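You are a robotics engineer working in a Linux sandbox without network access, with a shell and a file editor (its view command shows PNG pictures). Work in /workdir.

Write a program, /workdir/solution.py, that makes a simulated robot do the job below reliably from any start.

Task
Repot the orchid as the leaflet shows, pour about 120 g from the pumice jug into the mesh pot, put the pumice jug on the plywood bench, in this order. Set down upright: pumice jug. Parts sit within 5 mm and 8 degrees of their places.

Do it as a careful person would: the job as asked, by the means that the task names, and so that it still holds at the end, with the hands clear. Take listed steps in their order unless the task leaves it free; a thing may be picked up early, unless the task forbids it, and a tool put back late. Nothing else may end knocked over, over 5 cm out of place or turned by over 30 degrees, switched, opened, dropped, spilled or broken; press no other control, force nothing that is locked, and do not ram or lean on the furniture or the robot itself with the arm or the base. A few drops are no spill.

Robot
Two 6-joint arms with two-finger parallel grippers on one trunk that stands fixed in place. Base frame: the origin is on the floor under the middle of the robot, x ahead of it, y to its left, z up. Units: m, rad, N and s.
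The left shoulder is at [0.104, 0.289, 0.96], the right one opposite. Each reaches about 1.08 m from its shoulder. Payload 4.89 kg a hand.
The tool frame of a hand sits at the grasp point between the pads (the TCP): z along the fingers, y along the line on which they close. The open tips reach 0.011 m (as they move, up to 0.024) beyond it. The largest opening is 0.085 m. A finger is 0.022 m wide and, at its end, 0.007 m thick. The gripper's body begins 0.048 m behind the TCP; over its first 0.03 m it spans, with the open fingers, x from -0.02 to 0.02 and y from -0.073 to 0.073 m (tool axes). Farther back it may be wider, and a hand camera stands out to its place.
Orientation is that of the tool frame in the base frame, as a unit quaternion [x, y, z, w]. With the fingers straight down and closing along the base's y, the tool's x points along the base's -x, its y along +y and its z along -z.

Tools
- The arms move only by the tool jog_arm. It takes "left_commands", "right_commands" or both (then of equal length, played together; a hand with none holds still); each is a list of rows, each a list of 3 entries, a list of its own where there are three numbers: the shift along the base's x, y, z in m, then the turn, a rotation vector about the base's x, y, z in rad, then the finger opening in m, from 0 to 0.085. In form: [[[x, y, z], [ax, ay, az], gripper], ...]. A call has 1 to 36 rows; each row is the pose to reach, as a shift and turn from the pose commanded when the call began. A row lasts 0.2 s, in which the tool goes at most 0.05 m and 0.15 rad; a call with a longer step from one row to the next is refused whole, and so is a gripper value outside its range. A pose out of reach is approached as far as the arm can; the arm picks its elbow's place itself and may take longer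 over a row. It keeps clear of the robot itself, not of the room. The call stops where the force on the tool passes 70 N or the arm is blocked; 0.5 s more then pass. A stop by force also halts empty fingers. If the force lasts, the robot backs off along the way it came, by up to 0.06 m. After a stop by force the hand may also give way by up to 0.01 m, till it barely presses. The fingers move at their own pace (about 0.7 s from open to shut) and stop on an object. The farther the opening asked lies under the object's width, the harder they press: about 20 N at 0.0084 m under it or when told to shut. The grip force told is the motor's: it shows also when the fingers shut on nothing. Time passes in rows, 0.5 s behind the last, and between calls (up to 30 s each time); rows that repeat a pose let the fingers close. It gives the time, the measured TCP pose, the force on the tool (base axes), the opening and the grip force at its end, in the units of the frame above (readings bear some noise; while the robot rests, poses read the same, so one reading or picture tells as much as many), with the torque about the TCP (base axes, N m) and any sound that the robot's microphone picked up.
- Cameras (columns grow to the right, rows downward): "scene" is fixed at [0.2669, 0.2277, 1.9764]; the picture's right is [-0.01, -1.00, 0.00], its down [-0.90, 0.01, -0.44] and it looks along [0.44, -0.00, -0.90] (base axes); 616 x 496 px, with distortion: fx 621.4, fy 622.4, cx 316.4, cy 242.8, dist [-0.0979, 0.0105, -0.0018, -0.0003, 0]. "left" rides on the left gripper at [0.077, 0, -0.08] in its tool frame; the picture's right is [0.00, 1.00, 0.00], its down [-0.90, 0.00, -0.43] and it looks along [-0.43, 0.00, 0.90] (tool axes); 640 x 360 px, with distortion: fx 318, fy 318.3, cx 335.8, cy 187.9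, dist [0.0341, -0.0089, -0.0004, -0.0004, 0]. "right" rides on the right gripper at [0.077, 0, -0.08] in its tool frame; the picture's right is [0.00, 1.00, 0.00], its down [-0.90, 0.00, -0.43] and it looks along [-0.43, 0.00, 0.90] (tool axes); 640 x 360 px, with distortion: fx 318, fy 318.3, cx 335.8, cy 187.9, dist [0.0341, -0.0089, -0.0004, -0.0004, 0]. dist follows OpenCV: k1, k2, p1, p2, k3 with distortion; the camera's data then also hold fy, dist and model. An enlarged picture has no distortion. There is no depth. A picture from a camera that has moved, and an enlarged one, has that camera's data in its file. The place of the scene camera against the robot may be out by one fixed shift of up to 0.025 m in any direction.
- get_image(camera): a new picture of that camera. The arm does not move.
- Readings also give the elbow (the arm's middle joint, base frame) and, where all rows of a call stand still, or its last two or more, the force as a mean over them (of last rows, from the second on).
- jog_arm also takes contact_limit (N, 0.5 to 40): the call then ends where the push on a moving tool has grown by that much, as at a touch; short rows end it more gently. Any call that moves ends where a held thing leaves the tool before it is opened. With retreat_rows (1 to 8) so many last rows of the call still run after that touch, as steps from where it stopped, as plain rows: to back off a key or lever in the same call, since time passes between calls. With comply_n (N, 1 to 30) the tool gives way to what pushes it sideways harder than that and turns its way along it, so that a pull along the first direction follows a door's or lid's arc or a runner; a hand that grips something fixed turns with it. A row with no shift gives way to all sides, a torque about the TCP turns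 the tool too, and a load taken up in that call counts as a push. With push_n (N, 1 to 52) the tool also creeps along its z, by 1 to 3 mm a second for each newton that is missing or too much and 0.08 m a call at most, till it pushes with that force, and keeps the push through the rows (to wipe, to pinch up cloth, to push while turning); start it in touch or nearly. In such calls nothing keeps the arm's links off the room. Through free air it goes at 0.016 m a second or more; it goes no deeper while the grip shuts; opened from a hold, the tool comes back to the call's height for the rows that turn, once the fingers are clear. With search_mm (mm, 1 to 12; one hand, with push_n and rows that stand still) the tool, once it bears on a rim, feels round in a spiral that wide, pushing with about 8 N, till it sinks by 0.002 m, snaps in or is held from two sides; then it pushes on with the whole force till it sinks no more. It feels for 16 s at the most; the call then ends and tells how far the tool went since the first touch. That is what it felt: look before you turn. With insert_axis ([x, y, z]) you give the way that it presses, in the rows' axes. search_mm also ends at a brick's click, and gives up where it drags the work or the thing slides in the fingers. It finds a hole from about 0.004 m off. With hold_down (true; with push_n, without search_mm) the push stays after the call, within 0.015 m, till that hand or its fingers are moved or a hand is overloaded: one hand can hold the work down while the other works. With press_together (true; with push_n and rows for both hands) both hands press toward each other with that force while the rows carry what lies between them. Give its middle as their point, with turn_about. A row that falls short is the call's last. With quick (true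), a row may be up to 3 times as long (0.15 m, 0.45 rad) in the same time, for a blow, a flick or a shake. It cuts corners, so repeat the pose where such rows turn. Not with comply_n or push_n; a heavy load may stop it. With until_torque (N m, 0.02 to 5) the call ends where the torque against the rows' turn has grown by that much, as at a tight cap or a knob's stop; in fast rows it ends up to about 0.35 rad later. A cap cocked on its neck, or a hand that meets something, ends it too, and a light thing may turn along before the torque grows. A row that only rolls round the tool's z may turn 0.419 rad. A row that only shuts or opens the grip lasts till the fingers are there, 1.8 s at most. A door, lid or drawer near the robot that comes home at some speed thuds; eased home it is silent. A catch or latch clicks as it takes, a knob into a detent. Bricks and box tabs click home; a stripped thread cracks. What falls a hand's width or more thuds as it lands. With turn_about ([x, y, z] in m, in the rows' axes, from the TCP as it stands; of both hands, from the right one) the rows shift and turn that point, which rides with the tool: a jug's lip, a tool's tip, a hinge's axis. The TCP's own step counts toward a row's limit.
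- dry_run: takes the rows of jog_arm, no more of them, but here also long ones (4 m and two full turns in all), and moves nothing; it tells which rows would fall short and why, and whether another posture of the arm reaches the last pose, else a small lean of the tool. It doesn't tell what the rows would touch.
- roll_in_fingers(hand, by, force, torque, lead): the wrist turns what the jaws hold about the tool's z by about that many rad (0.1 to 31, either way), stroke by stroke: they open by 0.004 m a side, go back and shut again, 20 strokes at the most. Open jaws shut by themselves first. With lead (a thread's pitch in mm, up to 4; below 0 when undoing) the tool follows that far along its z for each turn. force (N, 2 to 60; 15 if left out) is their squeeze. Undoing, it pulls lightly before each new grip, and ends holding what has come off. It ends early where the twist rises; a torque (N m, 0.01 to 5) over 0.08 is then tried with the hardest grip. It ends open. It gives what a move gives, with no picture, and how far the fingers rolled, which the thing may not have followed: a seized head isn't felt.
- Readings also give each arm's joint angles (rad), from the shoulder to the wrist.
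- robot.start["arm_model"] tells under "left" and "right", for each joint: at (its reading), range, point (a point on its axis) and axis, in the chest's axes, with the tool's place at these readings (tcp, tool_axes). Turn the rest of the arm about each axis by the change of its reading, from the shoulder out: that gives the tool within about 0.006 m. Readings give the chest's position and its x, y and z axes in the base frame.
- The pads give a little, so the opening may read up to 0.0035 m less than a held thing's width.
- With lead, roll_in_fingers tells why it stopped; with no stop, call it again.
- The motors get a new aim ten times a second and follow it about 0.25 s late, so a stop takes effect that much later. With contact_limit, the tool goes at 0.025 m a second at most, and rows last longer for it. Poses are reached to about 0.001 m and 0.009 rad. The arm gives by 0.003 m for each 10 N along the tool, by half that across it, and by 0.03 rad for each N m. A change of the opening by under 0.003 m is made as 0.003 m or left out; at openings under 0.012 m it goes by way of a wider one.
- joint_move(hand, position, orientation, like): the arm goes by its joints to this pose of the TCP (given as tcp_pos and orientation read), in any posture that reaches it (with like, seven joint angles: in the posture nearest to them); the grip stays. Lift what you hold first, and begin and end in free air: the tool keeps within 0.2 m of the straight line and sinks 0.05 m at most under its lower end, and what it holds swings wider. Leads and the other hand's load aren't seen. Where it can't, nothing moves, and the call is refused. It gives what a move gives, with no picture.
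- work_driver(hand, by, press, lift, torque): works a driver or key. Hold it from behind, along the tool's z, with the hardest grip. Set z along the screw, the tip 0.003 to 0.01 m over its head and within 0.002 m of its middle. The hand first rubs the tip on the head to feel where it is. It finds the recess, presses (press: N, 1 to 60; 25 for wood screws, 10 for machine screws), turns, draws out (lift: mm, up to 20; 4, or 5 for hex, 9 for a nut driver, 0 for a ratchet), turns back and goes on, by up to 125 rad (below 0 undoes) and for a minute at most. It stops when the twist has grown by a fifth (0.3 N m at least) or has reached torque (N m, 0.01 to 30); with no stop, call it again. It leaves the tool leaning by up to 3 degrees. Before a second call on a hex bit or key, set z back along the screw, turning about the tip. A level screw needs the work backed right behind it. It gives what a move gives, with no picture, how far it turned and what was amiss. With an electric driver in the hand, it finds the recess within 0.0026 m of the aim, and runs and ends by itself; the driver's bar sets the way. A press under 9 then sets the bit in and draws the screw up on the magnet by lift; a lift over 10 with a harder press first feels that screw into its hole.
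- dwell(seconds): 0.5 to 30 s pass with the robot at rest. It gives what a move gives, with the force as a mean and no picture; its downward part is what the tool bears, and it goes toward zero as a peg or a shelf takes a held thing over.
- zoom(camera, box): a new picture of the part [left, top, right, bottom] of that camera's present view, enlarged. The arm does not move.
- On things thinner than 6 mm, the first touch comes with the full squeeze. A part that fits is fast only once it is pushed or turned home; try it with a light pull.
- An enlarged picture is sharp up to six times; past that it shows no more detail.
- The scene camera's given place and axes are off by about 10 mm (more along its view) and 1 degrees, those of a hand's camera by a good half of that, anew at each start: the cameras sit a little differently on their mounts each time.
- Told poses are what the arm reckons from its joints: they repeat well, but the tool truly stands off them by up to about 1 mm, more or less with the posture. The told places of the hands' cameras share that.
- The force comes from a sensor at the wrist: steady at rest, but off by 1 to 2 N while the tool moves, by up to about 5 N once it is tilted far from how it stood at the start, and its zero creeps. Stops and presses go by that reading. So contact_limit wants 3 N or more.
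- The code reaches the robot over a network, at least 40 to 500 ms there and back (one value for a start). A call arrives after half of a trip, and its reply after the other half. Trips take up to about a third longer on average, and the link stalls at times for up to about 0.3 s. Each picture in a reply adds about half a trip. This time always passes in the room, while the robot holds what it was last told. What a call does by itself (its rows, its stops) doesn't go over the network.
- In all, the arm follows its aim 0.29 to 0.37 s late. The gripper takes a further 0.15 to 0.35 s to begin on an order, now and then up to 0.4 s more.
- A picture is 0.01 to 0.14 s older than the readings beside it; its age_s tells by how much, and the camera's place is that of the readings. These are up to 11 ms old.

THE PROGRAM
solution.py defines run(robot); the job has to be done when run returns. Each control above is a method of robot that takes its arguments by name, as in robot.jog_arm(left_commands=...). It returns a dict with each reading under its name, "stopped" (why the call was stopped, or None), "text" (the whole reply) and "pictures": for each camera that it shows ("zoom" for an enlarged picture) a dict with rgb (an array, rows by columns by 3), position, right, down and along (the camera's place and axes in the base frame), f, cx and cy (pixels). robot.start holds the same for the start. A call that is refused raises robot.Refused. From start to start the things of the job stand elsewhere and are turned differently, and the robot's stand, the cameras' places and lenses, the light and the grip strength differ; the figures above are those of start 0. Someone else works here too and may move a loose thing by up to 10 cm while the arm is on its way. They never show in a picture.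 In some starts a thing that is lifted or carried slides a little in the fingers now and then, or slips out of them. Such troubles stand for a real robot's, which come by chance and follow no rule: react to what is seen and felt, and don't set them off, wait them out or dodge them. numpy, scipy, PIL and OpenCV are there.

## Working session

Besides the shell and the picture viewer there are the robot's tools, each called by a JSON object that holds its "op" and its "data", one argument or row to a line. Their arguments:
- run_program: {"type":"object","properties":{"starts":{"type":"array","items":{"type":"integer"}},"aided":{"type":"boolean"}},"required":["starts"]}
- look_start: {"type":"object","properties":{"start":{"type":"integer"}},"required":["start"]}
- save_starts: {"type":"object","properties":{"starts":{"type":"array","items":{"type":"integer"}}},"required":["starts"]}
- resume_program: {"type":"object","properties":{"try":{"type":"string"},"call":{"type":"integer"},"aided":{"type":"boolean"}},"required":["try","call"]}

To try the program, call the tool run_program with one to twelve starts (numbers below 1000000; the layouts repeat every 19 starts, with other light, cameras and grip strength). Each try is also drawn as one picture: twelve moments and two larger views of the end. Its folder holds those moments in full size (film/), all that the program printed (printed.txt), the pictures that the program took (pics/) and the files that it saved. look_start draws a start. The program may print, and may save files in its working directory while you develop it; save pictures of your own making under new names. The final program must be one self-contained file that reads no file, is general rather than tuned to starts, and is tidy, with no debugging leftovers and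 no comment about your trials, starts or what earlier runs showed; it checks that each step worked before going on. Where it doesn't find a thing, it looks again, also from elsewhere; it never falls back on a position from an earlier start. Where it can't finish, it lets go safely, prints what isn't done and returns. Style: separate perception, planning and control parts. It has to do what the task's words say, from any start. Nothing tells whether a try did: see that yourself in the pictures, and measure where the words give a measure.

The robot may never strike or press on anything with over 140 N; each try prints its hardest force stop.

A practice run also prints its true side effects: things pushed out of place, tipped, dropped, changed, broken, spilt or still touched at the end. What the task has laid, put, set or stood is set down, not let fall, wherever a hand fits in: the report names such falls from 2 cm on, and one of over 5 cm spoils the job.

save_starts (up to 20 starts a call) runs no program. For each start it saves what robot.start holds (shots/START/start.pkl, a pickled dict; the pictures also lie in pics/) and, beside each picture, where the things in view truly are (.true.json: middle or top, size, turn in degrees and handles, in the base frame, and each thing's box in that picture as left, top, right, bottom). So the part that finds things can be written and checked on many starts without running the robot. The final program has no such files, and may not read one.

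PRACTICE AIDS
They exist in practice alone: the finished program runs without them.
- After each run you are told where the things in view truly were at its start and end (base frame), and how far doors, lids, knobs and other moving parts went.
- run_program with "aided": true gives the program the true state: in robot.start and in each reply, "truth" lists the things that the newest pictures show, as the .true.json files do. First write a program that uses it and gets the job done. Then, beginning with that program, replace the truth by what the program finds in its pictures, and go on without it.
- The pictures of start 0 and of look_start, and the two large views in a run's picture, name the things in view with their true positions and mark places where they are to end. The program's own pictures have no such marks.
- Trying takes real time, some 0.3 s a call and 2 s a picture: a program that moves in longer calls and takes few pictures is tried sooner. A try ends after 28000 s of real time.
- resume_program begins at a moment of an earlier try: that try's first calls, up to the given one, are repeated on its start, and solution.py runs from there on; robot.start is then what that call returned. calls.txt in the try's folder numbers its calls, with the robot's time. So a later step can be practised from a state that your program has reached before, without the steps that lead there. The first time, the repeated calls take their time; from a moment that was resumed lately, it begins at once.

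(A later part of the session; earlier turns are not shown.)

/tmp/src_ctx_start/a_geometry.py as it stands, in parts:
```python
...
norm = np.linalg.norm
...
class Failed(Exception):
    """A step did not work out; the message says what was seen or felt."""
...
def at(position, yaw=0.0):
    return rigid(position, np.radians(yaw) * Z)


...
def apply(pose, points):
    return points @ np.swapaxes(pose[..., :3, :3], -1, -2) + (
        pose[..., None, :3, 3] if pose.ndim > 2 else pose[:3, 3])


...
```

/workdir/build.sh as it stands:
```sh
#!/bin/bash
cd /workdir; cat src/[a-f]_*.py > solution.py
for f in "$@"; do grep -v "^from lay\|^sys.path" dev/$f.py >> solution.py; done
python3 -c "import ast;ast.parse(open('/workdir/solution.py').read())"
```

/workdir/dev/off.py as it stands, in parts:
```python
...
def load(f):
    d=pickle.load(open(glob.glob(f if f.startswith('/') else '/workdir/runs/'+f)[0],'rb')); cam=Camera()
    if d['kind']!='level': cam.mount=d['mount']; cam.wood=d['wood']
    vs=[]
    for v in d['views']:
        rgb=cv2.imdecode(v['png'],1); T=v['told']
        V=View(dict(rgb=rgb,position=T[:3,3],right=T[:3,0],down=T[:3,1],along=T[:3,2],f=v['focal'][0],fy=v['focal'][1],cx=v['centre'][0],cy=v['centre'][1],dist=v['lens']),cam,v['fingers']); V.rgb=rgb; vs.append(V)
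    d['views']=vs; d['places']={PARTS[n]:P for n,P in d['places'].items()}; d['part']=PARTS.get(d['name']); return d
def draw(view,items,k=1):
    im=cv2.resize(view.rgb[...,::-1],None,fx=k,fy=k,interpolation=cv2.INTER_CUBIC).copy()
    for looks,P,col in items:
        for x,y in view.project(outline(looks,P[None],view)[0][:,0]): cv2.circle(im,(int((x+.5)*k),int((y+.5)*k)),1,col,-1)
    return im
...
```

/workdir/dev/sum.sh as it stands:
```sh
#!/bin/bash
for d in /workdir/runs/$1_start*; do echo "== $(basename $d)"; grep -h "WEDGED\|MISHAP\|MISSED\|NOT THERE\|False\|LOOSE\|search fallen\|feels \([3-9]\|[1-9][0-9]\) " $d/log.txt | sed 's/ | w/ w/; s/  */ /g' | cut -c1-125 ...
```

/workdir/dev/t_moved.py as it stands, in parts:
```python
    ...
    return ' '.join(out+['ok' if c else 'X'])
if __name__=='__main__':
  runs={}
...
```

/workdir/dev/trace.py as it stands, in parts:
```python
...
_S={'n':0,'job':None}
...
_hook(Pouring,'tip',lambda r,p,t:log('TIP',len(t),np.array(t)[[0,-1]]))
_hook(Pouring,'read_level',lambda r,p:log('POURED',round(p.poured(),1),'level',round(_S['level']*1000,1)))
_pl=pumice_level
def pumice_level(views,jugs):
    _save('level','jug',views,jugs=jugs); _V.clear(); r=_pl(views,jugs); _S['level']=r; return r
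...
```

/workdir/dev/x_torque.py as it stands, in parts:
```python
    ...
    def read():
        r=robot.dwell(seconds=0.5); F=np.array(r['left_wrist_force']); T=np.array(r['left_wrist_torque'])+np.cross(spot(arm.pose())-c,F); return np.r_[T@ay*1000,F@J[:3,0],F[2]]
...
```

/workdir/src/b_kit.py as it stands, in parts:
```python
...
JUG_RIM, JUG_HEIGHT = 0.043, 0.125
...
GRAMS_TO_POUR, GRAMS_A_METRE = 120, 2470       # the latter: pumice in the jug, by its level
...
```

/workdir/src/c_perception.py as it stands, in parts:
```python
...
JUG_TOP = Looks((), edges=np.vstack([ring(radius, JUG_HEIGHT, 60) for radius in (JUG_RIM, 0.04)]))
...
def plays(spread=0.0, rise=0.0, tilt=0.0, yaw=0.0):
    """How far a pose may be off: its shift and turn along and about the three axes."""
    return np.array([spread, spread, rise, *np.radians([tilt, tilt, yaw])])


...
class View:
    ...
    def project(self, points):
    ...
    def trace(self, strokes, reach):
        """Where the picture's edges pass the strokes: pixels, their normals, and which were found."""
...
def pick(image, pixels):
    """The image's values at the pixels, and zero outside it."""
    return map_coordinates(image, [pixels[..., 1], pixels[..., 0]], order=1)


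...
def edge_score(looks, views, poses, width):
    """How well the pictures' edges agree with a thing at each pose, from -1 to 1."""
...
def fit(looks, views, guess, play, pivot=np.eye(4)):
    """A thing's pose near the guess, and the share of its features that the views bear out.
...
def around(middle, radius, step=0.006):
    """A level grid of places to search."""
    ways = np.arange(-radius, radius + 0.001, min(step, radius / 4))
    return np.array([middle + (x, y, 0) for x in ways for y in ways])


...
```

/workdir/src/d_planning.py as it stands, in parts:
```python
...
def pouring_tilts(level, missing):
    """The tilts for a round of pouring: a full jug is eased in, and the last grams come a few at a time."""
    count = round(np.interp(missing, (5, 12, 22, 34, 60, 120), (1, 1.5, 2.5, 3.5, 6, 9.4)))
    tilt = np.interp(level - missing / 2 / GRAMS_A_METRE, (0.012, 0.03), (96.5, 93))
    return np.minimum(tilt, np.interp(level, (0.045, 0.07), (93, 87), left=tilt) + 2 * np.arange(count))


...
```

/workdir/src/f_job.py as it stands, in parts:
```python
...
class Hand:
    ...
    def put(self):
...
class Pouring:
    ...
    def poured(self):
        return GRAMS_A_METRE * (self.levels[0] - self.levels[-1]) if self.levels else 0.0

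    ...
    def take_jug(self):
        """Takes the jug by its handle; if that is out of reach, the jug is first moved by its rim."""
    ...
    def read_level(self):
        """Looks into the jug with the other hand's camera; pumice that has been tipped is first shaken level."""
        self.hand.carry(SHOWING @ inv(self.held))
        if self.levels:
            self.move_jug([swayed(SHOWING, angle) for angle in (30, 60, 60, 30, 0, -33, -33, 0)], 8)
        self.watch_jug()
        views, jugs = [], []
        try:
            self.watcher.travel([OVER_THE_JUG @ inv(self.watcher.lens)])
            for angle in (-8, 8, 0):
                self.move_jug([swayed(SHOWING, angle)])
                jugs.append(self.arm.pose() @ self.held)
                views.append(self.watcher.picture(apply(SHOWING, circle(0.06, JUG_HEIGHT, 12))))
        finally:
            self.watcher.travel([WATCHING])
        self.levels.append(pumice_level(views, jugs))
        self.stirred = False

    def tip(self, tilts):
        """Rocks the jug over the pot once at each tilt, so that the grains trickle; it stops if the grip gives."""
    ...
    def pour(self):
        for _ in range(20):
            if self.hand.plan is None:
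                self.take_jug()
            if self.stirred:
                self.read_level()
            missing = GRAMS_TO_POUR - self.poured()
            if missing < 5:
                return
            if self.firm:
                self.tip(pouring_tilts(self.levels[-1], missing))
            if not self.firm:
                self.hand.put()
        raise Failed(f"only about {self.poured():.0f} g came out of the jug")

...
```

```bash
cd /workdir; dev/sum.sh 061; sed -n '/look pumice/,$p' runs/061_start237/log.txt | cut -c1-230 | head -24; sed -n '/look cane/,$p' runs/061_start236/log.txt | cut -c1-200
```

```text
== 061_start230
 310 MISSED orchid [735.3 392.2 742.2] yaw -102.5 tilt 2.3 su 0.30 0.37 0.34
 321 MISSED orchid [735.3 392.2 742.2] yaw -102.5 tilt 2.3 su 0.38 0.40 0.33
0.0 T9 84.6 T4 109.0 T1 111.7 T1 123.5 
== 061_start235
0.0 T9 71.8 T5 102.5 T2 116.1 
== 061_start236
 411 MISHAP the arm did not get through (stopped in row 12 (left hand): the held thing left the tool; the commanded pose is n
 429 MISSED cane [534.5 401.6 745.8] yaw 14.0 tilt 2.1 su 0.24 0.29 0.24
 442 MISSED cane [534.5 401.6 745.8] yaw 14.0 tilt 2.1 su 0.31 0.36 0.39
 501 MISSED cane [552.0 -250.6 746.1] yaw 14.0 tilt 0.4 su 0.33 0.39 0.30
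 522 search fallen cane [850.2 377.3 741.7] yaw -96.3 tilt 89.8 su 0.76
0.0 T9 92.2 T3 102.1 T2 100.4 T2 72.8 T5 129.9 
== 061_start237
 667 MISHAP the arm did not get through (stopped in row 9 (left hand): the held thing left the tool; the commanded pose is no
 681 MISSED pumice jug [559.4 -98.7 739.6] yaw 133.7 tilt 0.0 su 0.22 0.37 0.19
 686 MISSED pumice jug [559.4 -98.7 739.6] yaw 133.7 tilt 0.0 su 0.19 0.23 0.17
 742 MISSED pumice jug [611.2 -90.4 740.2] yaw -13.5 tilt 0.0 su 0.36 0.46 0.41
 799 MISSED pumice jug [598.4 -69.1 739.6] yaw -62.9 tilt 0.0 su 0.24 0.40 0.33
 799 MISHAP the pumice jug is not to be found w 0.0848 [572.4 -83.5 978.5] yaw 179.9 tilt 174.8 None
 803 MISSED pumice jug [559.4 -98.7 739.6] yaw 133.7 tilt 0.0 su 0.24 0.34 0.20
 809 MISSED pumice jug [559.4 -98.7 739.6] yaw 133.7 tilt 0.0 su 0.19 0.24 0.19
 864 MISSED pumice jug [611.5 -90.6 740.2] yaw -13.1 tilt 0.0 su 0.39 0.44 0.42
 918 MISSED pumice jug [849.9 234.5 740.1] yaw -134.7 tilt 0.0 su 0.26 0.34 0.42

== 061_start238
 327 look mesh pot [784.0 212.0 767.9] yaw 1.6 tilt 0.0 su 0.77 0.76 0.76 SEAT [ 3.2 1.5 -0.2] 1.6 0.98 False
 685 NOT THERE pumice jug [604.7 -111.1 740.7] yaw 136.5 tilt 0.0 0.44
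 985 jug slid [7.2 7.8] swing -4.9 su 0.63 tilt 1.5 LOOSE
0.0 T9 103.3 T2 108.9 T1 107.8 T2 124.9 
== 061_start239
 217 MISHAP the mesh pot is not in the hand w 0.0 [777.6 -56.3 853.7] yaw 156.6 tilt 170.9 None
 227 MISSED mesh pot [802.7 0.4 738.4] yaw 86.2 tilt 0.0 su 0.39 0.46 0.32
 232 MISSED mesh pot [802.7 0.4 738.4] yaw 86.2 tilt 0.0 su 0.24 0.21 0.25
0.0 T9 103.9 T2 112.9 T1 120.3 
  604 look pumice jug [529.0 -160.3 739.6] yaw 166.5 tilt 0.0 su 0.80
  624   took pumice jug w 0.0052 F 35.8 tool [495.0 -181.3 887.6] yaw 121.4 tilt 179.1
  633   lowered pumice jug feels 2 [0.8 0.  1.2] tilt 0
  647 look pumice jug [559.4 -98.7 739.6] yaw 133.7 tilt 0.0 su 0.82
  655 near pumice jug [559.9 -98.5 739.8] yaw 131.2 tilt 0.0 0.53
  664   took pumice jug w 0.0108 F 38.4 tool [512.1 -50.2 867.4] yaw 132.9 tilt 104.8
  667 MISHAP the arm did not get through (stopped in row 9 (left hand): the held thing left the tool; the commanded pose is now the measured one) | w 0.0 [585.4 -74.5 1024.0] yaw 145.4 tilt 106.0 stopped in row 9 (left hand): the 
  681 MISSED pumice jug [559.4 -98.7 739.6] yaw 133.7 tilt 0.0 su 0.22 0.37 0.19
  686 MISSED pumice jug [559.4 -98.7 739.6] yaw 133.7 tilt 0.0 su 0.19 0.23 0.17
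  726 search pumice jug [611.2 -90.4 740.2] yaw -13.5 tilt 0.0 su 0.16
  742 MISSED pumice jug [611.2 -90.4 740.2] yaw -13.5 tilt 0.0 su 0.36 0.46 0.41
  782 search pumice jug [598.4 -69.1 739.6] yaw -62.9 tilt 0.0 su 0.11
  799 MISSED pumice jug [598.4 -69.1 739.6] yaw -62.9 tilt 0.0 su 0.24 0.40 0.33
  799 MISHAP the pumice jug is not to be found | w 0.0848 [572.4 -83.5 978.5] yaw 179.9 tilt 174.8 None
  803 MISSED pumice jug [559.4 -98.7 739.6] yaw 133.7 tilt 0.0 su 0.24 0.34 0.20
  809 MISSED pumice jug [559.4 -98.7 739.6] yaw 133.7 tilt 0.0 su 0.19 0.24 0.19
  848 search pumice jug [611.5 -90.6 740.2] yaw -13.1 tilt 0.0 su 0.15
  864 MISSED pumice jug [611.5 -90.6 740.2] yaw -13.1 tilt 0.0 su 0.39 0.44 0.42
  904 search pumice jug [849.9 234.5 740.1] yaw -134.7 tilt 0.0 su 0.16
  918 MISSED pumice jug [849.9 234.5 740.1] yaw -134.7 tilt 0.0 su 0.26 0.34 0.42
  918 MISHAP the pumice jug is not to be found | w 0.0848 [817.1 227.4 979.5] yaw 179.8 tilt 174.7 None
  926 MISSED pumice jug [559.4 -98.7 739.6] yaw 133.7 tilt 0.0 su 0.24 0.33 0.19
  931 MISSED pumice jug [559.4 -98.7 739.6] yaw 133.7 tilt 0.0 su 0.21 0.28 0.17
  971 search pumice jug [612.1 -90.7 740.3] yaw -4.9 tilt 0.0 su 0.16
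  392 look cane [534.5 401.6 745.8] yaw 14.0 tilt 2.1 su 0.80 0.76 0.82
  407   took cane w 0.0068 F 28.0 tool [540.5 397.5 989.2] yaw 178.9 tilt 178.0
  411 MISHAP the arm did not get through (stopped in row 12 (left hand): the held thing left the tool; the commanded pose is now the measured one) | w 0.0 [706.1 397.8 1120.3] yaw 179.7 tilt 178.6 sto
  429 MISSED cane [534.5 401.6 745.8] yaw 14.0 tilt 2.1 su 0.24 0.29 0.24
  442 MISSED cane [534.5 401.6 745.8] yaw 14.0 tilt 2.1 su 0.31 0.36 0.39
  484 search cane [552.0 -250.6 746.1] yaw 14.0 tilt 0.4 su 0.36
  501 MISSED cane [552.0 -250.6 746.1] yaw 14.0 tilt 0.4 su 0.33 0.39 0.30
  522 search fallen cane [850.2 377.3 741.7] yaw -96.3 tilt 89.8 su 0.76
  549 look cane [848.4 377.4 743.3] yaw -6.4 tilt 89.9 su 0.78
  578   took cane w 0.0068 F 26.9 tool [706.7 393.4 810.8] yaw 173.9 tilt 150.2
  593   lowered cane feels 2 [0.3 0.1 0.9] tilt 0
  613 look cane [534.6 402.3 749.3] yaw 0.1 tilt 3.5 su 0.62 0.73 0.68
  629   took cane w 0.0068 F 27.7 tool [542.1 393.6 992.9] yaw 179.8 tilt 176.6
  641   lowered cane feels 2 [-0.3 -0.4  3.4] tilt 0
  668 look cane [727.8 210.3 831.5] yaw 0.8 tilt 0.2 su 0.74 0.73 0.75 0.48 SEAT [-0.5 -2.8 -0.1] 0.0 0.53 True
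  688 look gauge [535.8 352.1 746.5] yaw 0.0 tilt 0.3 su 0.82
  704   took gauge w 0.0121 F 20.2 tool [519.3 352.3 884.2] yaw 179.9 tilt 154.7
  716   lowered gauge feels 2 [-0.1  0.   0.5] tilt 0
  733 look gauge [660.2 173.6 833.1] yaw 0.7 tilt 0.3 su 0.80 0.81 0.82 0.61 SEAT [-0.1  1.   1.1] -0.3 0.31 True
  746 look name tag [535.4 302.2 745.3] yaw 179.2 tilt 1.0 su 1.00
  765   took name tag w 0.002 F 21.0 tool [537.1 281.3 880.7] yaw -91.0 tilt 144.8
  777   lowered name tag feels 2 [ 0.3  0.1 -1.7] tilt 0
  793 look name tag [658.7 255.3 843.0] yaw 126.7 tilt 0.8 su 0.83 0.84 0.83 0.68 SEAT [ 0.  -1.1  0.8] 7.5 0.21 True
  798 look pumice jug [676.4 70.2 739.9] yaw -0.6 tilt 0.0 su 0.76
  824   took pumice jug w 0.0056 F 26.4 tool [635.4 71.1 887.9] yaw -90.7 tilt 179.0
  848   lowered pumice jug feels 2 [0.2 0.2 2.5] tilt 0
  864 look pumice jug [513.2 -107.6 739.2] yaw 133.5 tilt 0.0 su 0.79
  872 near pumice jug [513.0 -108.3 739.7] yaw 130.5 tilt 0.0 0.50
  881   took pumice jug w 0.0108 F 27.7 tool [466.3 -58.4 867.0] yaw 133.4 tilt 104.9
  886    jug slid [-2.   0.2] swing 0.2 su 0.56 tilt 0.0 
  896 POURED 0.0 level 76.3
  911    jug slid [-2.7 -3.8] swing 0.4 su 0.52 tilt 64.9 
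  945    jug slid [ 0.5 -1.6] swing -4.0 su 0.66 tilt 88.8 
  963    jug slid [1.6 0.5] swing -8.3 su 0.66 tilt 88.6 
  974 TIP 9 [87. 93.]
  998 POURED 92.2 level 38.9
 1037 TIP 3 [93. 93.]
 1060 POURED 102.1 level 34.9
 1093 TIP 2 [93. 93.]
 1106    jug slid [3.  4.4] swing -12.1 su 0.59 tilt 4.0 
 1117 POURED 100.4 level 35.6
 1150 TIP 2 [93. 93.]
 1174 POURED 72.8 level 46.8
 1203    jug slid [5.5 3.9] swing -15.3 su 0.60 tilt 89.3 
 1225 TIP 5 [92.6 93. ]
 1248 POURED 129.9 level 23.7
 1263   lowered pumice jug feels 2 [-0.6  0.5  5. ] tilt 1
 1277 look pumice jug [511.8 -104.0 739.2] yaw 133.8 tilt 0.0 su 0.78
```

View /workdir/runs/061_start237/film.png

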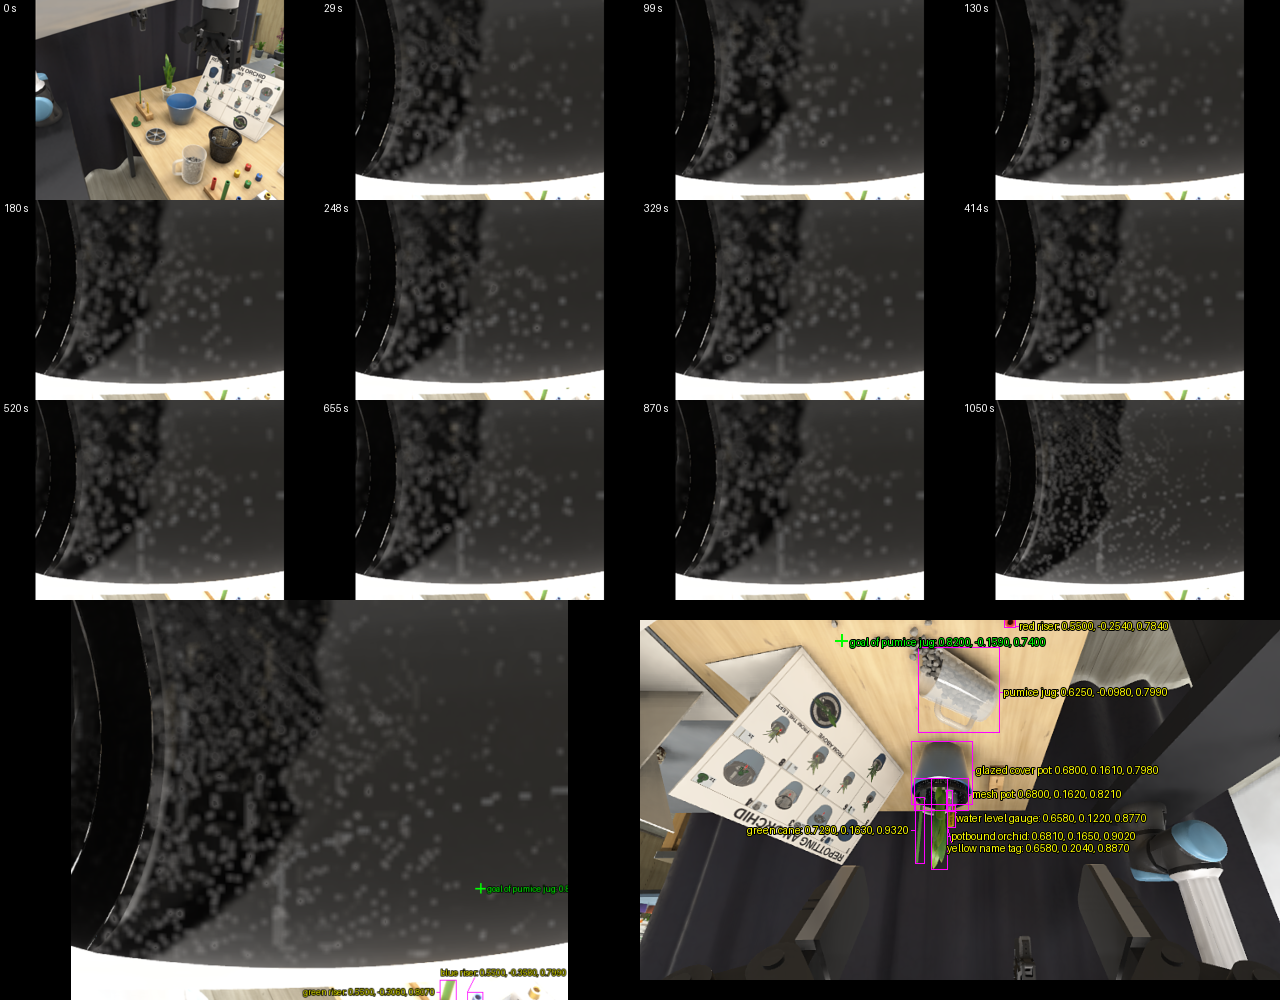

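```bash
cd /workdir && sed -n '505,530p' src/c_perception.py; ls runs/061_start236/*level*; ls dev; cd dev; cat > t_l.py <<'EOF'
from off import *
ims=[]
for f in sorted(glob.glob('/workdir/runs/061_start236/*level*'))[2:6]:
    d=load(f); row=[]
    for v,J in zip(d['views'],d['jugs']):
        im=draw(v,[(JUG_TOP,J,(0,0,255))]); row.append(im[:,130:510])
    ims.append(np.hstack(row))
cv2.imwrite('/workdir/dev/o.png',cv2.resize(np.vstack(ims),None,fx=0.8,fy=0.8,interpolation=cv2.INTER_AREA))
EOF
python t_l.py
```

```text
def pumice_level(views, jugs):
    """The mean height of the pumice in the jug, from views into it while it leans different ways.

    The views may be out by some centimetres, so each is set right by the jug's rim."""
    shifts = np.array([at(place) for place in around(np.zeros(3), 0.024, 0.002)])
    shift = shifts[sum(edge_score(JUG_TOP, [view], shifts @ jug, 0.002) for view, jug in zip(views, jugs)).argmax()]
    across = np.arange(-0.033, 0.0331, 0.0006)
    heights = np.arange(0.005, JUG_HEIGHT, 0.001)
    cells = np.stack(np.meshgrid(across, across, heights), -1)
    layers = []
    for view, jug in zip(views, jugs):
        pose, support = fit(JUG_TOP, [view], shift @ jug, plays(0.002, 0.015))
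        if support < 0.4:
            raise Failed("the jug's rim is not to be seen")
        light = view.light.mean(-1)
        layers.append(pick(cv2.GaussianBlur(light, (0, 0), 0.8) - cv2.GaussianBlur(light, (0, 0), 6),
                           view.project(apply(pose, cells))))
    pooled = lambda values: cv2.GaussianBlur(values, (0, 0), 4)
    mismatch = pooled(np.var(layers, 0)) / (pooled(np.mean(np.square(layers), 0)) + 1e-4)
    inside = norm(cells[:, :, 0, :2], axis=-1) < 0.03
    found = np.sort(heights[mismatch.argmin(-1)][inside])
    return found[len(found) // 10:-len(found) // 10].mean()
runs/061_start236/d044_level_jug.pkl
runs/061_start236/d055_level_jug.pkl
runs/061_start236/d060_level_jug.pkl
runs/061_start236/d064_level_jug.pkl
runs/061_start236/d068_level_jug.pkl
runs/061_start236/d075_level_jug.pkl
aided.py
ba0.py
ba1.py
cal.pkl
dat.py
e1.py
e10.py
e11.py
e12.py
e13.py
e14.py
e15.py
e16.py
e2.py
e3.py
e4.py
e5.py
e6.py
e7.py
e8.py
e9.py
gauge0.py
lay.py
lib0.py
lib1.py
logs.py
ls.sh
meas.py
mkworlds.py
mont.py
o.png
off.py
orch1.py
orch2.py
orch3.py
orch4.py
pt.py
resume.py
sim.py
sum.sh
t1.py
t2.py
t5.py
t_207.py
t_230.py
t_bench.py
t_cal.py
t_cov.py
t_cover.py
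t_cur.py
t_dbg.py
t_dbg2.py
t_dbg3.py
t_dbg4.py
t_fall.py
t_hand.py
t_jug.py
t_kin.py
t_look.py
t_m.py
t_moved.py
t_pg.py
t_plan.py
t_pour.py
t_seat.py
t_su.py
t_up.py
t_v.py
t_w.py
t_why.py
trace.py
vis0.py
world0.py
worlds.pkl
x1.py
x2.py
x_drop.py
x_dry.py
x_fall.py
x_grip.py
x_land.py
x_lay.py
x_pour.py
x_survey.py
x_torque.py
```

View /workdir/dev/o.png

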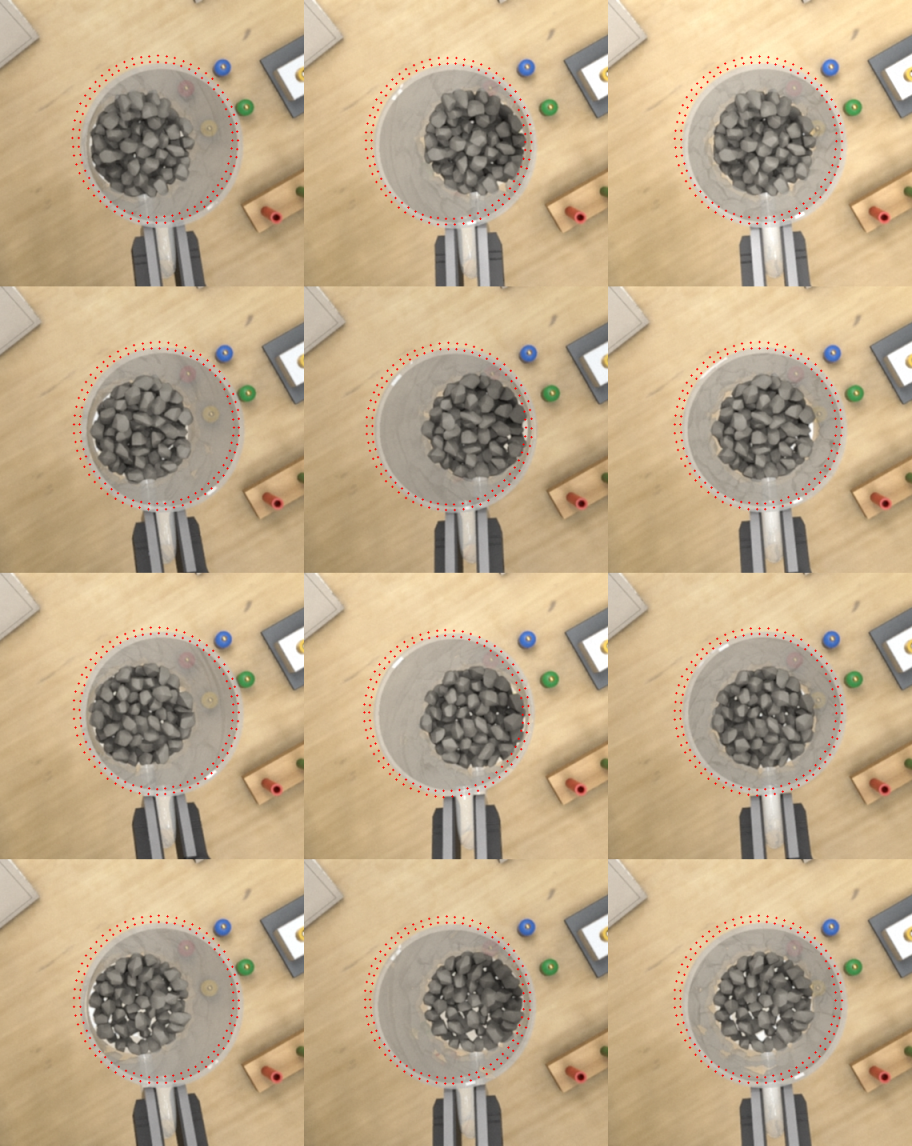

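```bash
cd /workdir/dev; cat > t_l2.py <<'EOF'
from off import *
across = np.arange(-0.033, 0.0331, 0.0006); heights = np.arange(0.005, JUG_HEIGHT, 0.001); cells = np.stack(np.meshgrid(across, across, heights), -1)
def layer(view,pose):
    light = view.light.mean(-1)
    return pick(cv2.GaussianBlur(light, (0, 0), 0.8) - cv2.GaussianBlur(light, (0, 0), 6), view.project(apply(pose, cells)))
def lev(layers):
    pooled = lambda values: cv2.GaussianBlur(values, (0, 0), 4)
    mismatch = pooled(np.var(layers, 0)) / (pooled(np.mean(np.square(layers), 0)) + 1e-4)
    inside = norm(cells[:, :, 0, :2], axis=-1) < 0.03
    found = np.sort(heights[mismatch.argmin(-1)][inside])
    return found[len(found) // 10:-len(found) // 10].mean(), np.median(mismatch.min(-1)[inside])
if __name__=='__main__':
 for f in sorted(sum([glob.glob('/workdir/runs/%s/*level*'%r) for r in sys.argv[1:]],[])):
    d=load(f); views,jugs=d['views'],d['jugs']
    shifts = np.array([at(place) for place in around(np.zeros(3), 0.024, 0.002)])
    shift = shifts[sum(edge_score(JUG_TOP, [view], shifts @ jug, 0.002) for view, jug in zip(views, jugs)).argmax()]
    fits=[fit(JUG_TOP, [view], shift @ jug, plays(0.002, 0.015)) for view,jug in zip(views,jugs)]
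    L=[layer(v,P) for v,(P,s) in zip(views,fits)]; top=JUG_HEIGHT*Z
    a,m=lev(L)
    print(f[14:31],*[f'{(apply(P,top)-apply(J,top))*1000} {s:.2f}' for (P,s),J in zip(fits,jugs)],f'lev {a*1000:.1f} mis {m:.2f} pairs',np.array([lev([L[i],L[k]])[0] for i,k in ((0,1),(0,2),(1,2))])*1000)
EOF
python t_l2.py 061_start236 061_start238 060_start234
```

```text
060_start234/d048 [-11.4   3.8  -4.2] 0.97 [-11.5   3.6  -4.1] 0.97 [-11.3   3.8  -4. ] 0.98 lev 69.3 mis 0.06 pairs [69.4 68.9 69.5]
060_start234/d059 [-11.6   4.2  -4.1] 0.98 [-11.7   3.8  -4.3] 0.97 [-11.5   3.9  -4.3] 1.00 lev 34.1 mis 0.07 pairs [34.7 33.2 34.3]
060_start234/d067 [-11.1   3.9  -3.8] 1.00 [-11.4   3.8  -4.2] 0.97 [-11.3   3.8  -3.9] 1.00 lev 29.6 mis 0.06 pairs [30.3 29.5 29.2]
060_start234/d071 [-11.2   4.1  -3.5] 0.99 [-11.4   3.9  -3.5] 0.97 [-11.5   4.   -3.4] 1.00 lev 24.9 mis 0.08 pairs [25.9 25.2 23.9]
060_start234/d074 [-11.2   4.   -4.1] 0.99 [-11.3   3.8  -4.3] 0.97 [-11.2   3.9  -4.3] 0.98 lev 26.0 mis 0.10 pairs [26.9 25.9 25.6]
060_start234/d078 [-11.6   4.   -3.9] 1.00 [-11.8   4.1  -4.2] 0.97 [-11.6   4.   -3.9] 1.00 lev 20.1 mis 0.10 pairs [21.1 21.7 18.1]
061_start236/d044 [-4.1 -1.8 -3. ] 0.96 [-4.1 -2.  -3.5] 0.94 [-4.1 -1.8 -3.3] 0.99 lev 76.3 mis 0.04 pairs [76.4 76.  76.2]
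061_start236/d055 [-4.1 -1.2 -4. ] 0.98 [-4.3 -1.8 -4.1] 0.97 [-4.1 -1.6 -4.1] 0.98 lev 38.9 mis 0.05 pairs [39.1 38.1 39.5]
061_start236/d060 [-4.5 -1.4 -3.9] 0.98 [-4.1 -1.7 -4.5] 0.96 [-4.  -1.3 -4.3] 0.99 lev 34.9 mis 0.05 pairs [35.1 35.8 33.8]
061_start236/d064 [-3.4 -1.8 -3. ] 0.97 [-3.4 -2.  -4.4] 0.97 [-3.4 -1.7 -3.6] 0.99 lev 35.7 mis 0.07 pairs [37.  37.4 33.9]
061_start236/d068 [-2.9 -1.8 -2.9] 0.97 [-2.6 -3.1 -6.7] 0.93 [-2.3 -2.4 -6.5] 0.97 lev 46.2 mis 0.45 pairs [62.4 78.6 33.4]
061_start236/d075 [-4.1 -1.  -3.2] 0.99 [-4.7 -1.4 -3.7] 0.94 [-4.5 -1.5 -3.5] 0.98 lev 23.7 mis 0.12 pairs [25.2 25.3 20.8]
061_start238/d040 [ 1.6 -1.2 -8. ] 0.96 [ 1.4 -1.5 -8. ] 0.97 [ 1.7 -1.4 -8.1] 0.97 lev 79.1 mis 0.05 pairs [79.2 79.  79. ]
061_start238/d051 [ 2.3 -1.4 -8.7] 0.98 [ 1.9 -1.9 -8.9] 0.98 [ 2.3 -1.7 -8.9] 0.99 lev 37.3 mis 0.05 pairs [37.5 38.1 36.1]
061_start238/d055 [ 2.3 -1.5 -8.9] 0.99 [ 2.1 -1.8 -9.1] 0.99 [ 2.  -1.7 -9.2] 1.00 lev 35.1 mis 0.07 pairs [35.1 37.6 32.6]
061_start238/d058 [ 2.1 -1.6 -8.6] 0.97 [ 1.7 -2.1 -8.5] 0.97 [ 2.4 -1.5 -8.4] 0.99 lev 35.5 mis 0.08 pairs [36.1 37.8 32.1]
061_start238/d062 [ 1.8 -1.5 -8.2] 0.94 [ 1.8 -1.5 -8.3] 0.96 [ 1.9 -1.6 -8.6] 0.97 lev 28.7 mis 0.09 pairs [30.1 28.6 27.7]
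```

```bash
cd /workdir/dev; python t_l2.py "058*" "059*" "060*" 061_start230 061_start235 061_start239 2>&1 | sed 's/.*lev/lev/' | awk '{print $4}' | sort -n | awk '{a[NR]=$1} END{print NR, a[1], a[int(NR/2)], a[int(NR*0.9)], a[NR-2], a[NR-1], a[NR]}'
cd /workdir && python - <<'EOF'
p='src/c_perception.py'; s=open(p).read()
s=s.replace("""    The views may be out by some centimetres, so each is set right by the jug's rim.\"\"\"""","""    The views may be out by some centimetres, so each is set right by the jug's rim.
    It is None if they do not agree, as when the jug has moved in the fingers between them.\"\"\"""")
s=s.replace("""    return found[len(found) // 10:-len(found) // 10].mean()
""","""    return found[len(found) // 10:-len(found) // 10].mean() if np.median(mismatch.min(-1)[inside]) < 0.22 else None
""")
open(p,'w').write(s)
p='src/f_job.py'; s=open(p).read()
s=s.replace("""        self.levels.append(pumice_level(views, jugs))
        self.stirred = False
""","""        level = pumice_level(views, jugs)
        if level is not None:
            self.levels.append(level)
            self.stirred = False
""")
old=s[s.index("        for _ in range(20):\n            if self.hand.plan is None:"):s.index("        raise Failed(f\"only about")]
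new='''        for _ in range(50):
            missing = GRAMS_TO_POUR - self.poured()
            if missing < 5:
                return
            if self.hand.plan is None:
                self.take_jug()
            elif not self.firm:
                self.hand.put()
            elif self.stirred:
                self.read_level()
            else:
                self.tip(pouring_tilts(self.levels[-1], missing))
'''
s=s.replace(old,new)
open(p,'w').write(s)
p='dev/trace.py'; s=open(p).read()
s=s.replace("round(_S['level']*1000,1)","_S['level'] and round(_S['level']*1000,1)")
open(p,'w').write(s)
EOF
./build.sh trace
```

```text
78 0.04 0.07 0.10 0.12 0.12 0.13
```

{"op": "run_program", "data": {
  "starts": [240,241,242,243,244,245]
}}

```text
start 240: the program ran to its end; ended at 1149 s after 386 calls; force stops 0; side effects: none; picture: runs/062_start240/film.png
truly, at the start (base frame, m): pot riser middle [0.701, 0.029, 0.75], turned -34.0 degrees; mesh pot middle [0.856, -0.013, 0.793], turned -172.0 degrees; air cone middle [0.791, 0.28, 0.764], turned 96.0 degrees; potbound orchid middle [0.964, 0.358, 0.869], turned -88.0 degrees; green cane middle [0.738, 0.349, 0.846], turned -90.0 degrees; water level gauge middle [0.735, 0.301, 0.791], turned -90.0 degrees; yellow name tag middle [0.736, 0.251, 0.791], turned -90.0 degrees; pumice jug middle [0.722, -0.144, 0.803], turned -85.0 degrees; plywood bench top [0.96, -0.179, 0.74], turned -90.0 degrees
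truly, at the end (base frame, m): mesh pot middle [0.879, 0.161, 0.821], turned -92.0 degrees; potbound orchid middle [0.882, 0.165, 0.902], turned -90.0 degrees; green cane middle [0.926, 0.159, 0.932], turned -98.0 degrees; water level gauge middle [0.857, 0.121, 0.877], turned -91.0 degrees; yellow name tag middle [0.858, 0.204, 0.887], turned -154.0 degrees; pumice jug middle [0.669, -0.159, 0.803], turned 174.0 degrees; plywood bench top [0.96, -0.179, 0.74], turned -90.0 degrees; blue riser middle [0.75, -0.358, 0.799], turned -90.0 degrees; yellow riser middle [0.75, -0.41, 0.792], turned -90.0 degrees; green riser middle [0.75, -0.306, 0.807], turned -90.0 degrees; pressure gauge middle [0.75, -0.462, 0.771], turned -90.0 degrees
While placing the orchid: the arm did not get through (it fell short).
While pouring the pumice: the arm did not get through (stopped in row 16 (left hand): the held thing left the tool; the commanded pose is now the measured one).
Done; about 119 g were poured.

start 241: the program ran to its end; ended at 1038 s after 340 calls; force stops 0; side effects: none; picture: runs/062_start241/film.png
truly, at the start (base frame, m): pot riser middle [0.585, 0.079, 0.75], turned -85.0 degrees; mesh pot middle [0.805, -0.102, 0.793], turned 19.0 degrees; air cone middle [0.659, 0.185, 0.764], turned -51.0 degrees; potbound orchid middle [0.836, 0.354, 0.869], turned -75.0 degrees; green cane middle [0.638, 0.349, 0.846], turned -90.0 degrees; water level gauge middle [0.635, 0.301, 0.791], turned -90.0 degrees; yellow name tag middle [0.636, 0.251, 0.791], turned -90.0 degrees; pumice jug middle [0.617, -0.147, 0.803], turned -13.0 degrees; plywood bench top [0.86, -0.179, 0.74], turned -90.0 degrees
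truly, at the end (base frame, m): mesh pot middle [0.779, 0.161, 0.821], turned -90.0 degrees; potbound orchid middle [0.782, 0.164, 0.902], turned -93.0 degrees; green cane middle [0.826, 0.161, 0.932], turned -97.0 degrees; water level gauge middle [0.757, 0.12, 0.877], turned -90.0 degrees; yellow name tag middle [0.758, 0.202, 0.887], turned -152.0 degrees; pumice jug middle [0.587, -0.155, 0.803], turned 155.0 degrees; plywood bench top [0.86, -0.179, 0.74], turned -90.0 degrees; blue riser middle [0.65, -0.358, 0.799], turned -90.0 degrees; yellow riser middle [0.65, -0.41, 0.792], turned -90.0 degrees; green riser middle [0.65, -0.306, 0.807], turned -90.0 degrees; red riser middle [0.65, -0.254, 0.784], turned -90.0 degrees
While placing the name tag: the name tag is not in the hand.
While pouring the pumice: the arm did not get through (stopped in row 5 (left hand): the held thing left the tool; the commanded pose is now the measured one).
Done; about 119 g were poured.

start 242: the program ran to its end; ended at 995 s after 299 calls; force stops 0; side effects: none; picture: runs/062_start242/film.png
truly, at the start (base frame, m): pot riser middle [0.668, 0.067, 0.75], turned -65.0 degrees; mesh pot middle [0.88, 0.016, 0.793], turned -90.0 degrees; air cone middle [0.666, 0.181, 0.764], turned 46.0 degrees; potbound orchid middle [0.846, 0.405, 0.869], turned -87.0 degrees; green cane middle [0.688, 0.399, 0.846], turned -90.0 degrees; water level gauge middle [0.685, 0.351, 0.791], turned -90.0 degrees; yellow name tag middle [0.686, 0.301, 0.791], turned -90.0 degrees; pumice jug middle [0.688, -0.08, 0.803], turned 88.0 degrees; plywood bench top [0.91, -0.129, 0.74], turned -90.0 degrees; green riser middle [0.7, -0.256, 0.807], turned -90.0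 degrees; red riser middle [0.7, -0.204, 0.784], turned -90.0 degrees; blue riser middle [0.7, -0.308, 0.799], turned -90.0 degrees
truly, at the end (base frame, m): mesh pot middle [0.832, 0.211, 0.821], turned -91.0 degrees; potbound orchid middle [0.834, 0.215, 0.902], turned -91.0 degrees; green cane middle [0.88, 0.208, 0.932], turned -98.0 degrees; water level gauge middle [0.81, 0.171, 0.877], turned -91.0 degrees; yellow name tag middle [0.811, 0.253, 0.887], turned -153.0 degrees; pumice jug middle [0.636, -0.102, 0.803], turned 159.0 degrees; plywood bench top [0.91, -0.129, 0.74], turned -90.0 degrees; blue riser middle [0.7, -0.308, 0.799], turned -90.0 degrees; green riser middle [0.7, -0.256, 0.807], turned -90.0 degrees
Done; about 115 g were poured.

start 243: the program ran to its end; ended at 1046 s after 346 calls; force stops 0; side effects: none; picture: runs/062_start243/film.png
truly, at the start (base frame, m): pot riser middle [0.677, 0.228, 0.75], turned -95.0 degrees; mesh pot middle [0.846, 0.064, 0.793], turned 105.0 degrees; air cone middle [0.741, 0.429, 0.764], turned 47.0 degrees; potbound orchid middle [0.834, 0.5, 0.869], turned -99.0 degrees; green cane middle [0.688, 0.449, 0.846], turned -90.0 degrees; water level gauge middle [0.685, 0.401, 0.791], turned -90.0 degrees; yellow name tag middle [0.686, 0.351, 0.791], turned -90.0 degrees; pumice jug middle [0.676, -0.045, 0.803], turned -150.0 degrees; plywood bench top [0.91, -0.079, 0.74], turned -90.0 degrees; green riser middle [0.7, -0.206, 0.807], turned -90.0 degrees; red riser middle [0.7, -0.154, 0.784], turned -90.0 degrees
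truly, at the end (base frame, m): pot riser middle [0.83, 0.261, 0.758], turned -90.0 degrees; mesh pot middle [0.83, 0.26, 0.821], turned -91.0 degrees; potbound orchid middle [0.833, 0.265, 0.902], turned -92.0 degrees; green cane middle [0.877, 0.259, 0.932], turned -91.0 degrees; water level gauge middle [0.808, 0.22, 0.877], turned -91.0 degrees; yellow name tag middle [0.809, 0.302, 0.887], turned -153.0 degrees; pumice jug middle [0.636, -0.05, 0.803], turned 150.0 degrees; plywood bench top [0.91, -0.079, 0.74], turned -90.0 degrees; yellow riser middle [0.7, -0.31, 0.792], turned -90.0 degrees; pressure gauge middle [0.7, -0.362, 0.771], turned -90.0 degrees; blue riser middle [0.7, -0.258, 0.799], turned -90.0 degrees; nozzle strainer middle [0.7, -0.439, 0.759], turned -90.0 degrees
Done; about 121 g were poured.

start 244: the program ran to its end; ended at 1018 s after 304 calls; force stops 0; side effects: rp jug tipped; spilled 34 ml or g; something was spilt; picture: runs/062_start244/film.png
truly, at the start (base frame, m): pot riser middle [0.596, 0.01, 0.75], turned -8.0 degrees; mesh pot middle [0.764, -0.059, 0.793], turned 92.0 degrees; air cone middle [0.559, 0.143, 0.764], turned 42.0 degrees; potbound orchid middle [0.73, 0.391, 0.869], turned -119.0 degrees; green cane middle [0.588, 0.348, 0.846], turned -90.0 degrees; water level gauge middle [0.585, 0.301, 0.791], turned -90.0 degrees; yellow name tag middle [0.586, 0.251, 0.791], turned -90.0 degrees; pumice jug middle [0.57, -0.152, 0.803], turned -130.0 degrees; plywood bench top [0.81, -0.179, 0.74], turned -90.0 degrees; green riser middle [0.6, -0.306, 0.807], turned -90.0 degrees; red riser middle [0.6, -0.254, 0.784], turned -90.0 degrees; blue riser middle [0.6, -0.358, 0.799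], turned -90.0 degrees; yellow mist nozzle middle [0.73, -0.244, 0.755], turned -90.0 degrees; yellow riser middle [0.6, -0.41, 0.792], turned -90.0 degrees; green mist nozzle middle [0.73, -0.299, 0.755], turned -90.0 degrees; red mist nozzle middle [0.79, -0.244, 0.755], turned -90.0 degrees
truly, at the end (base frame, m): mesh pot middle [0.73, 0.162, 0.821], turned -90.0 degrees; potbound orchid middle [0.731, 0.167, 0.902], turned -90.0 degrees; green cane middle [0.777, 0.162, 0.932], turned -94.0 degrees; water level gauge middle [0.708, 0.122, 0.877], turned -90.0 degrees; yellow name tag middle [0.706, 0.204, 0.887], turned -152.0 degrees; pumice jug middle [0.622, -0.141, 0.8], turned -172.0 degrees; plywood bench top [0.81, -0.179, 0.74], turned -90.0 degrees; blue riser middle [0.6, -0.358, 0.799], turned -90.0 degrees; yellow riser middle [0.6, -0.41, 0.792], turned -90.0 degrees; green riser middle [0.6, -0.306, 0.807], turned -90.0 degrees; pressure gauge middle [0.6, -0.462, 0.771], turned -90.0 degrees; red riser middle [0.6, -0.254, 0.784], turned -90.0 degrees
While pouring the pumice: the arm did not get through (stopped in row 8 (left hand): the held thing left the tool; the commanded pose is now the measured one).
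While pouring the pumice: the pumice jug is not to be found.
While pouring the pumice: the pumice jug is not to be found.
While pouring the pumice: the pumice jug is not to be found.
Not done: pouring the pumice, setting the jug down

start 245: the program ran to its end; ended at 982 s after 318 calls; force stops 0; side effects: none; picture: runs/062_start245/film.png
truly, at the start (base frame, m): pot riser middle [0.572, 0.082, 0.75], turned -126.0 degrees; mesh pot middle [0.885, -0.053, 0.793], turned 168.0 degrees; air cone middle [0.747, -0.11, 0.764], turned 18.0 degrees; potbound orchid middle [0.703, 0.374, 0.869], turned -112.0 degrees; green cane middle [0.588, 0.348, 0.846], turned -90.0 degrees; water level gauge middle [0.585, 0.301, 0.791], turned -90.0 degrees; yellow name tag middle [0.586, 0.251, 0.791], turned -90.0 degrees; pumice jug middle [0.565, -0.144, 0.803], turned 31.0 degrees; plywood bench top [0.81, -0.179, 0.74], turned -90.0 degrees; green riser middle [0.6, -0.306, 0.807], turned -90.0 degrees; red riser middle [0.6, -0.254, 0.784], turned -90.0 degrees; blue riser middle [0.6, -0.358, 0.799], turned -90.0 degrees; yellow riser middle [0.6, -0.41, 0.792], turned -90.0 degrees; pressure gauge middle [0.6, -0.462, 0.771], turned -90.0 degrees; yellow mist nozzle middle [0.73, -0.244, 0.755], turned -90.0 degrees; green mist nozzle middle [0.73, -0.299, 0.755], turned -90.0 degrees
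truly, at the end (base frame, m): mesh pot middle [0.73, 0.163, 0.821], turned -88.0 degrees; air cone middle [0.732, 0.164, 0.796], turned 19.0 degrees; potbound orchid middle [0.731, 0.168, 0.902], turned -88.0 degrees; green cane middle [0.777, 0.166, 0.932], turned -101.0 degrees; water level gauge middle [0.711, 0.122, 0.877], turned -87.0 degrees; yellow name tag middle [0.707, 0.204, 0.887], turned -150.0 degrees; pumice jug middle [0.565, -0.149, 0.803], turned 150.0 degrees; plywood bench top [0.81, -0.179, 0.74], turned -90.0 degrees; blue riser middle [0.6, -0.358, 0.799], turned -90.0 degrees; yellow riser middle [0.6, -0.41, 0.792], turned -90.0 degrees; green riser middle [0.6, -0.306, 0.807], turned -90.0 degrees; pressure gauge middle [0.6, -0.462, 0.771], turned -90.0 degrees; red riser middle [0.6, -0.254, 0.784], turned -90.0 degrees
Done; about 117 g were poured.
```

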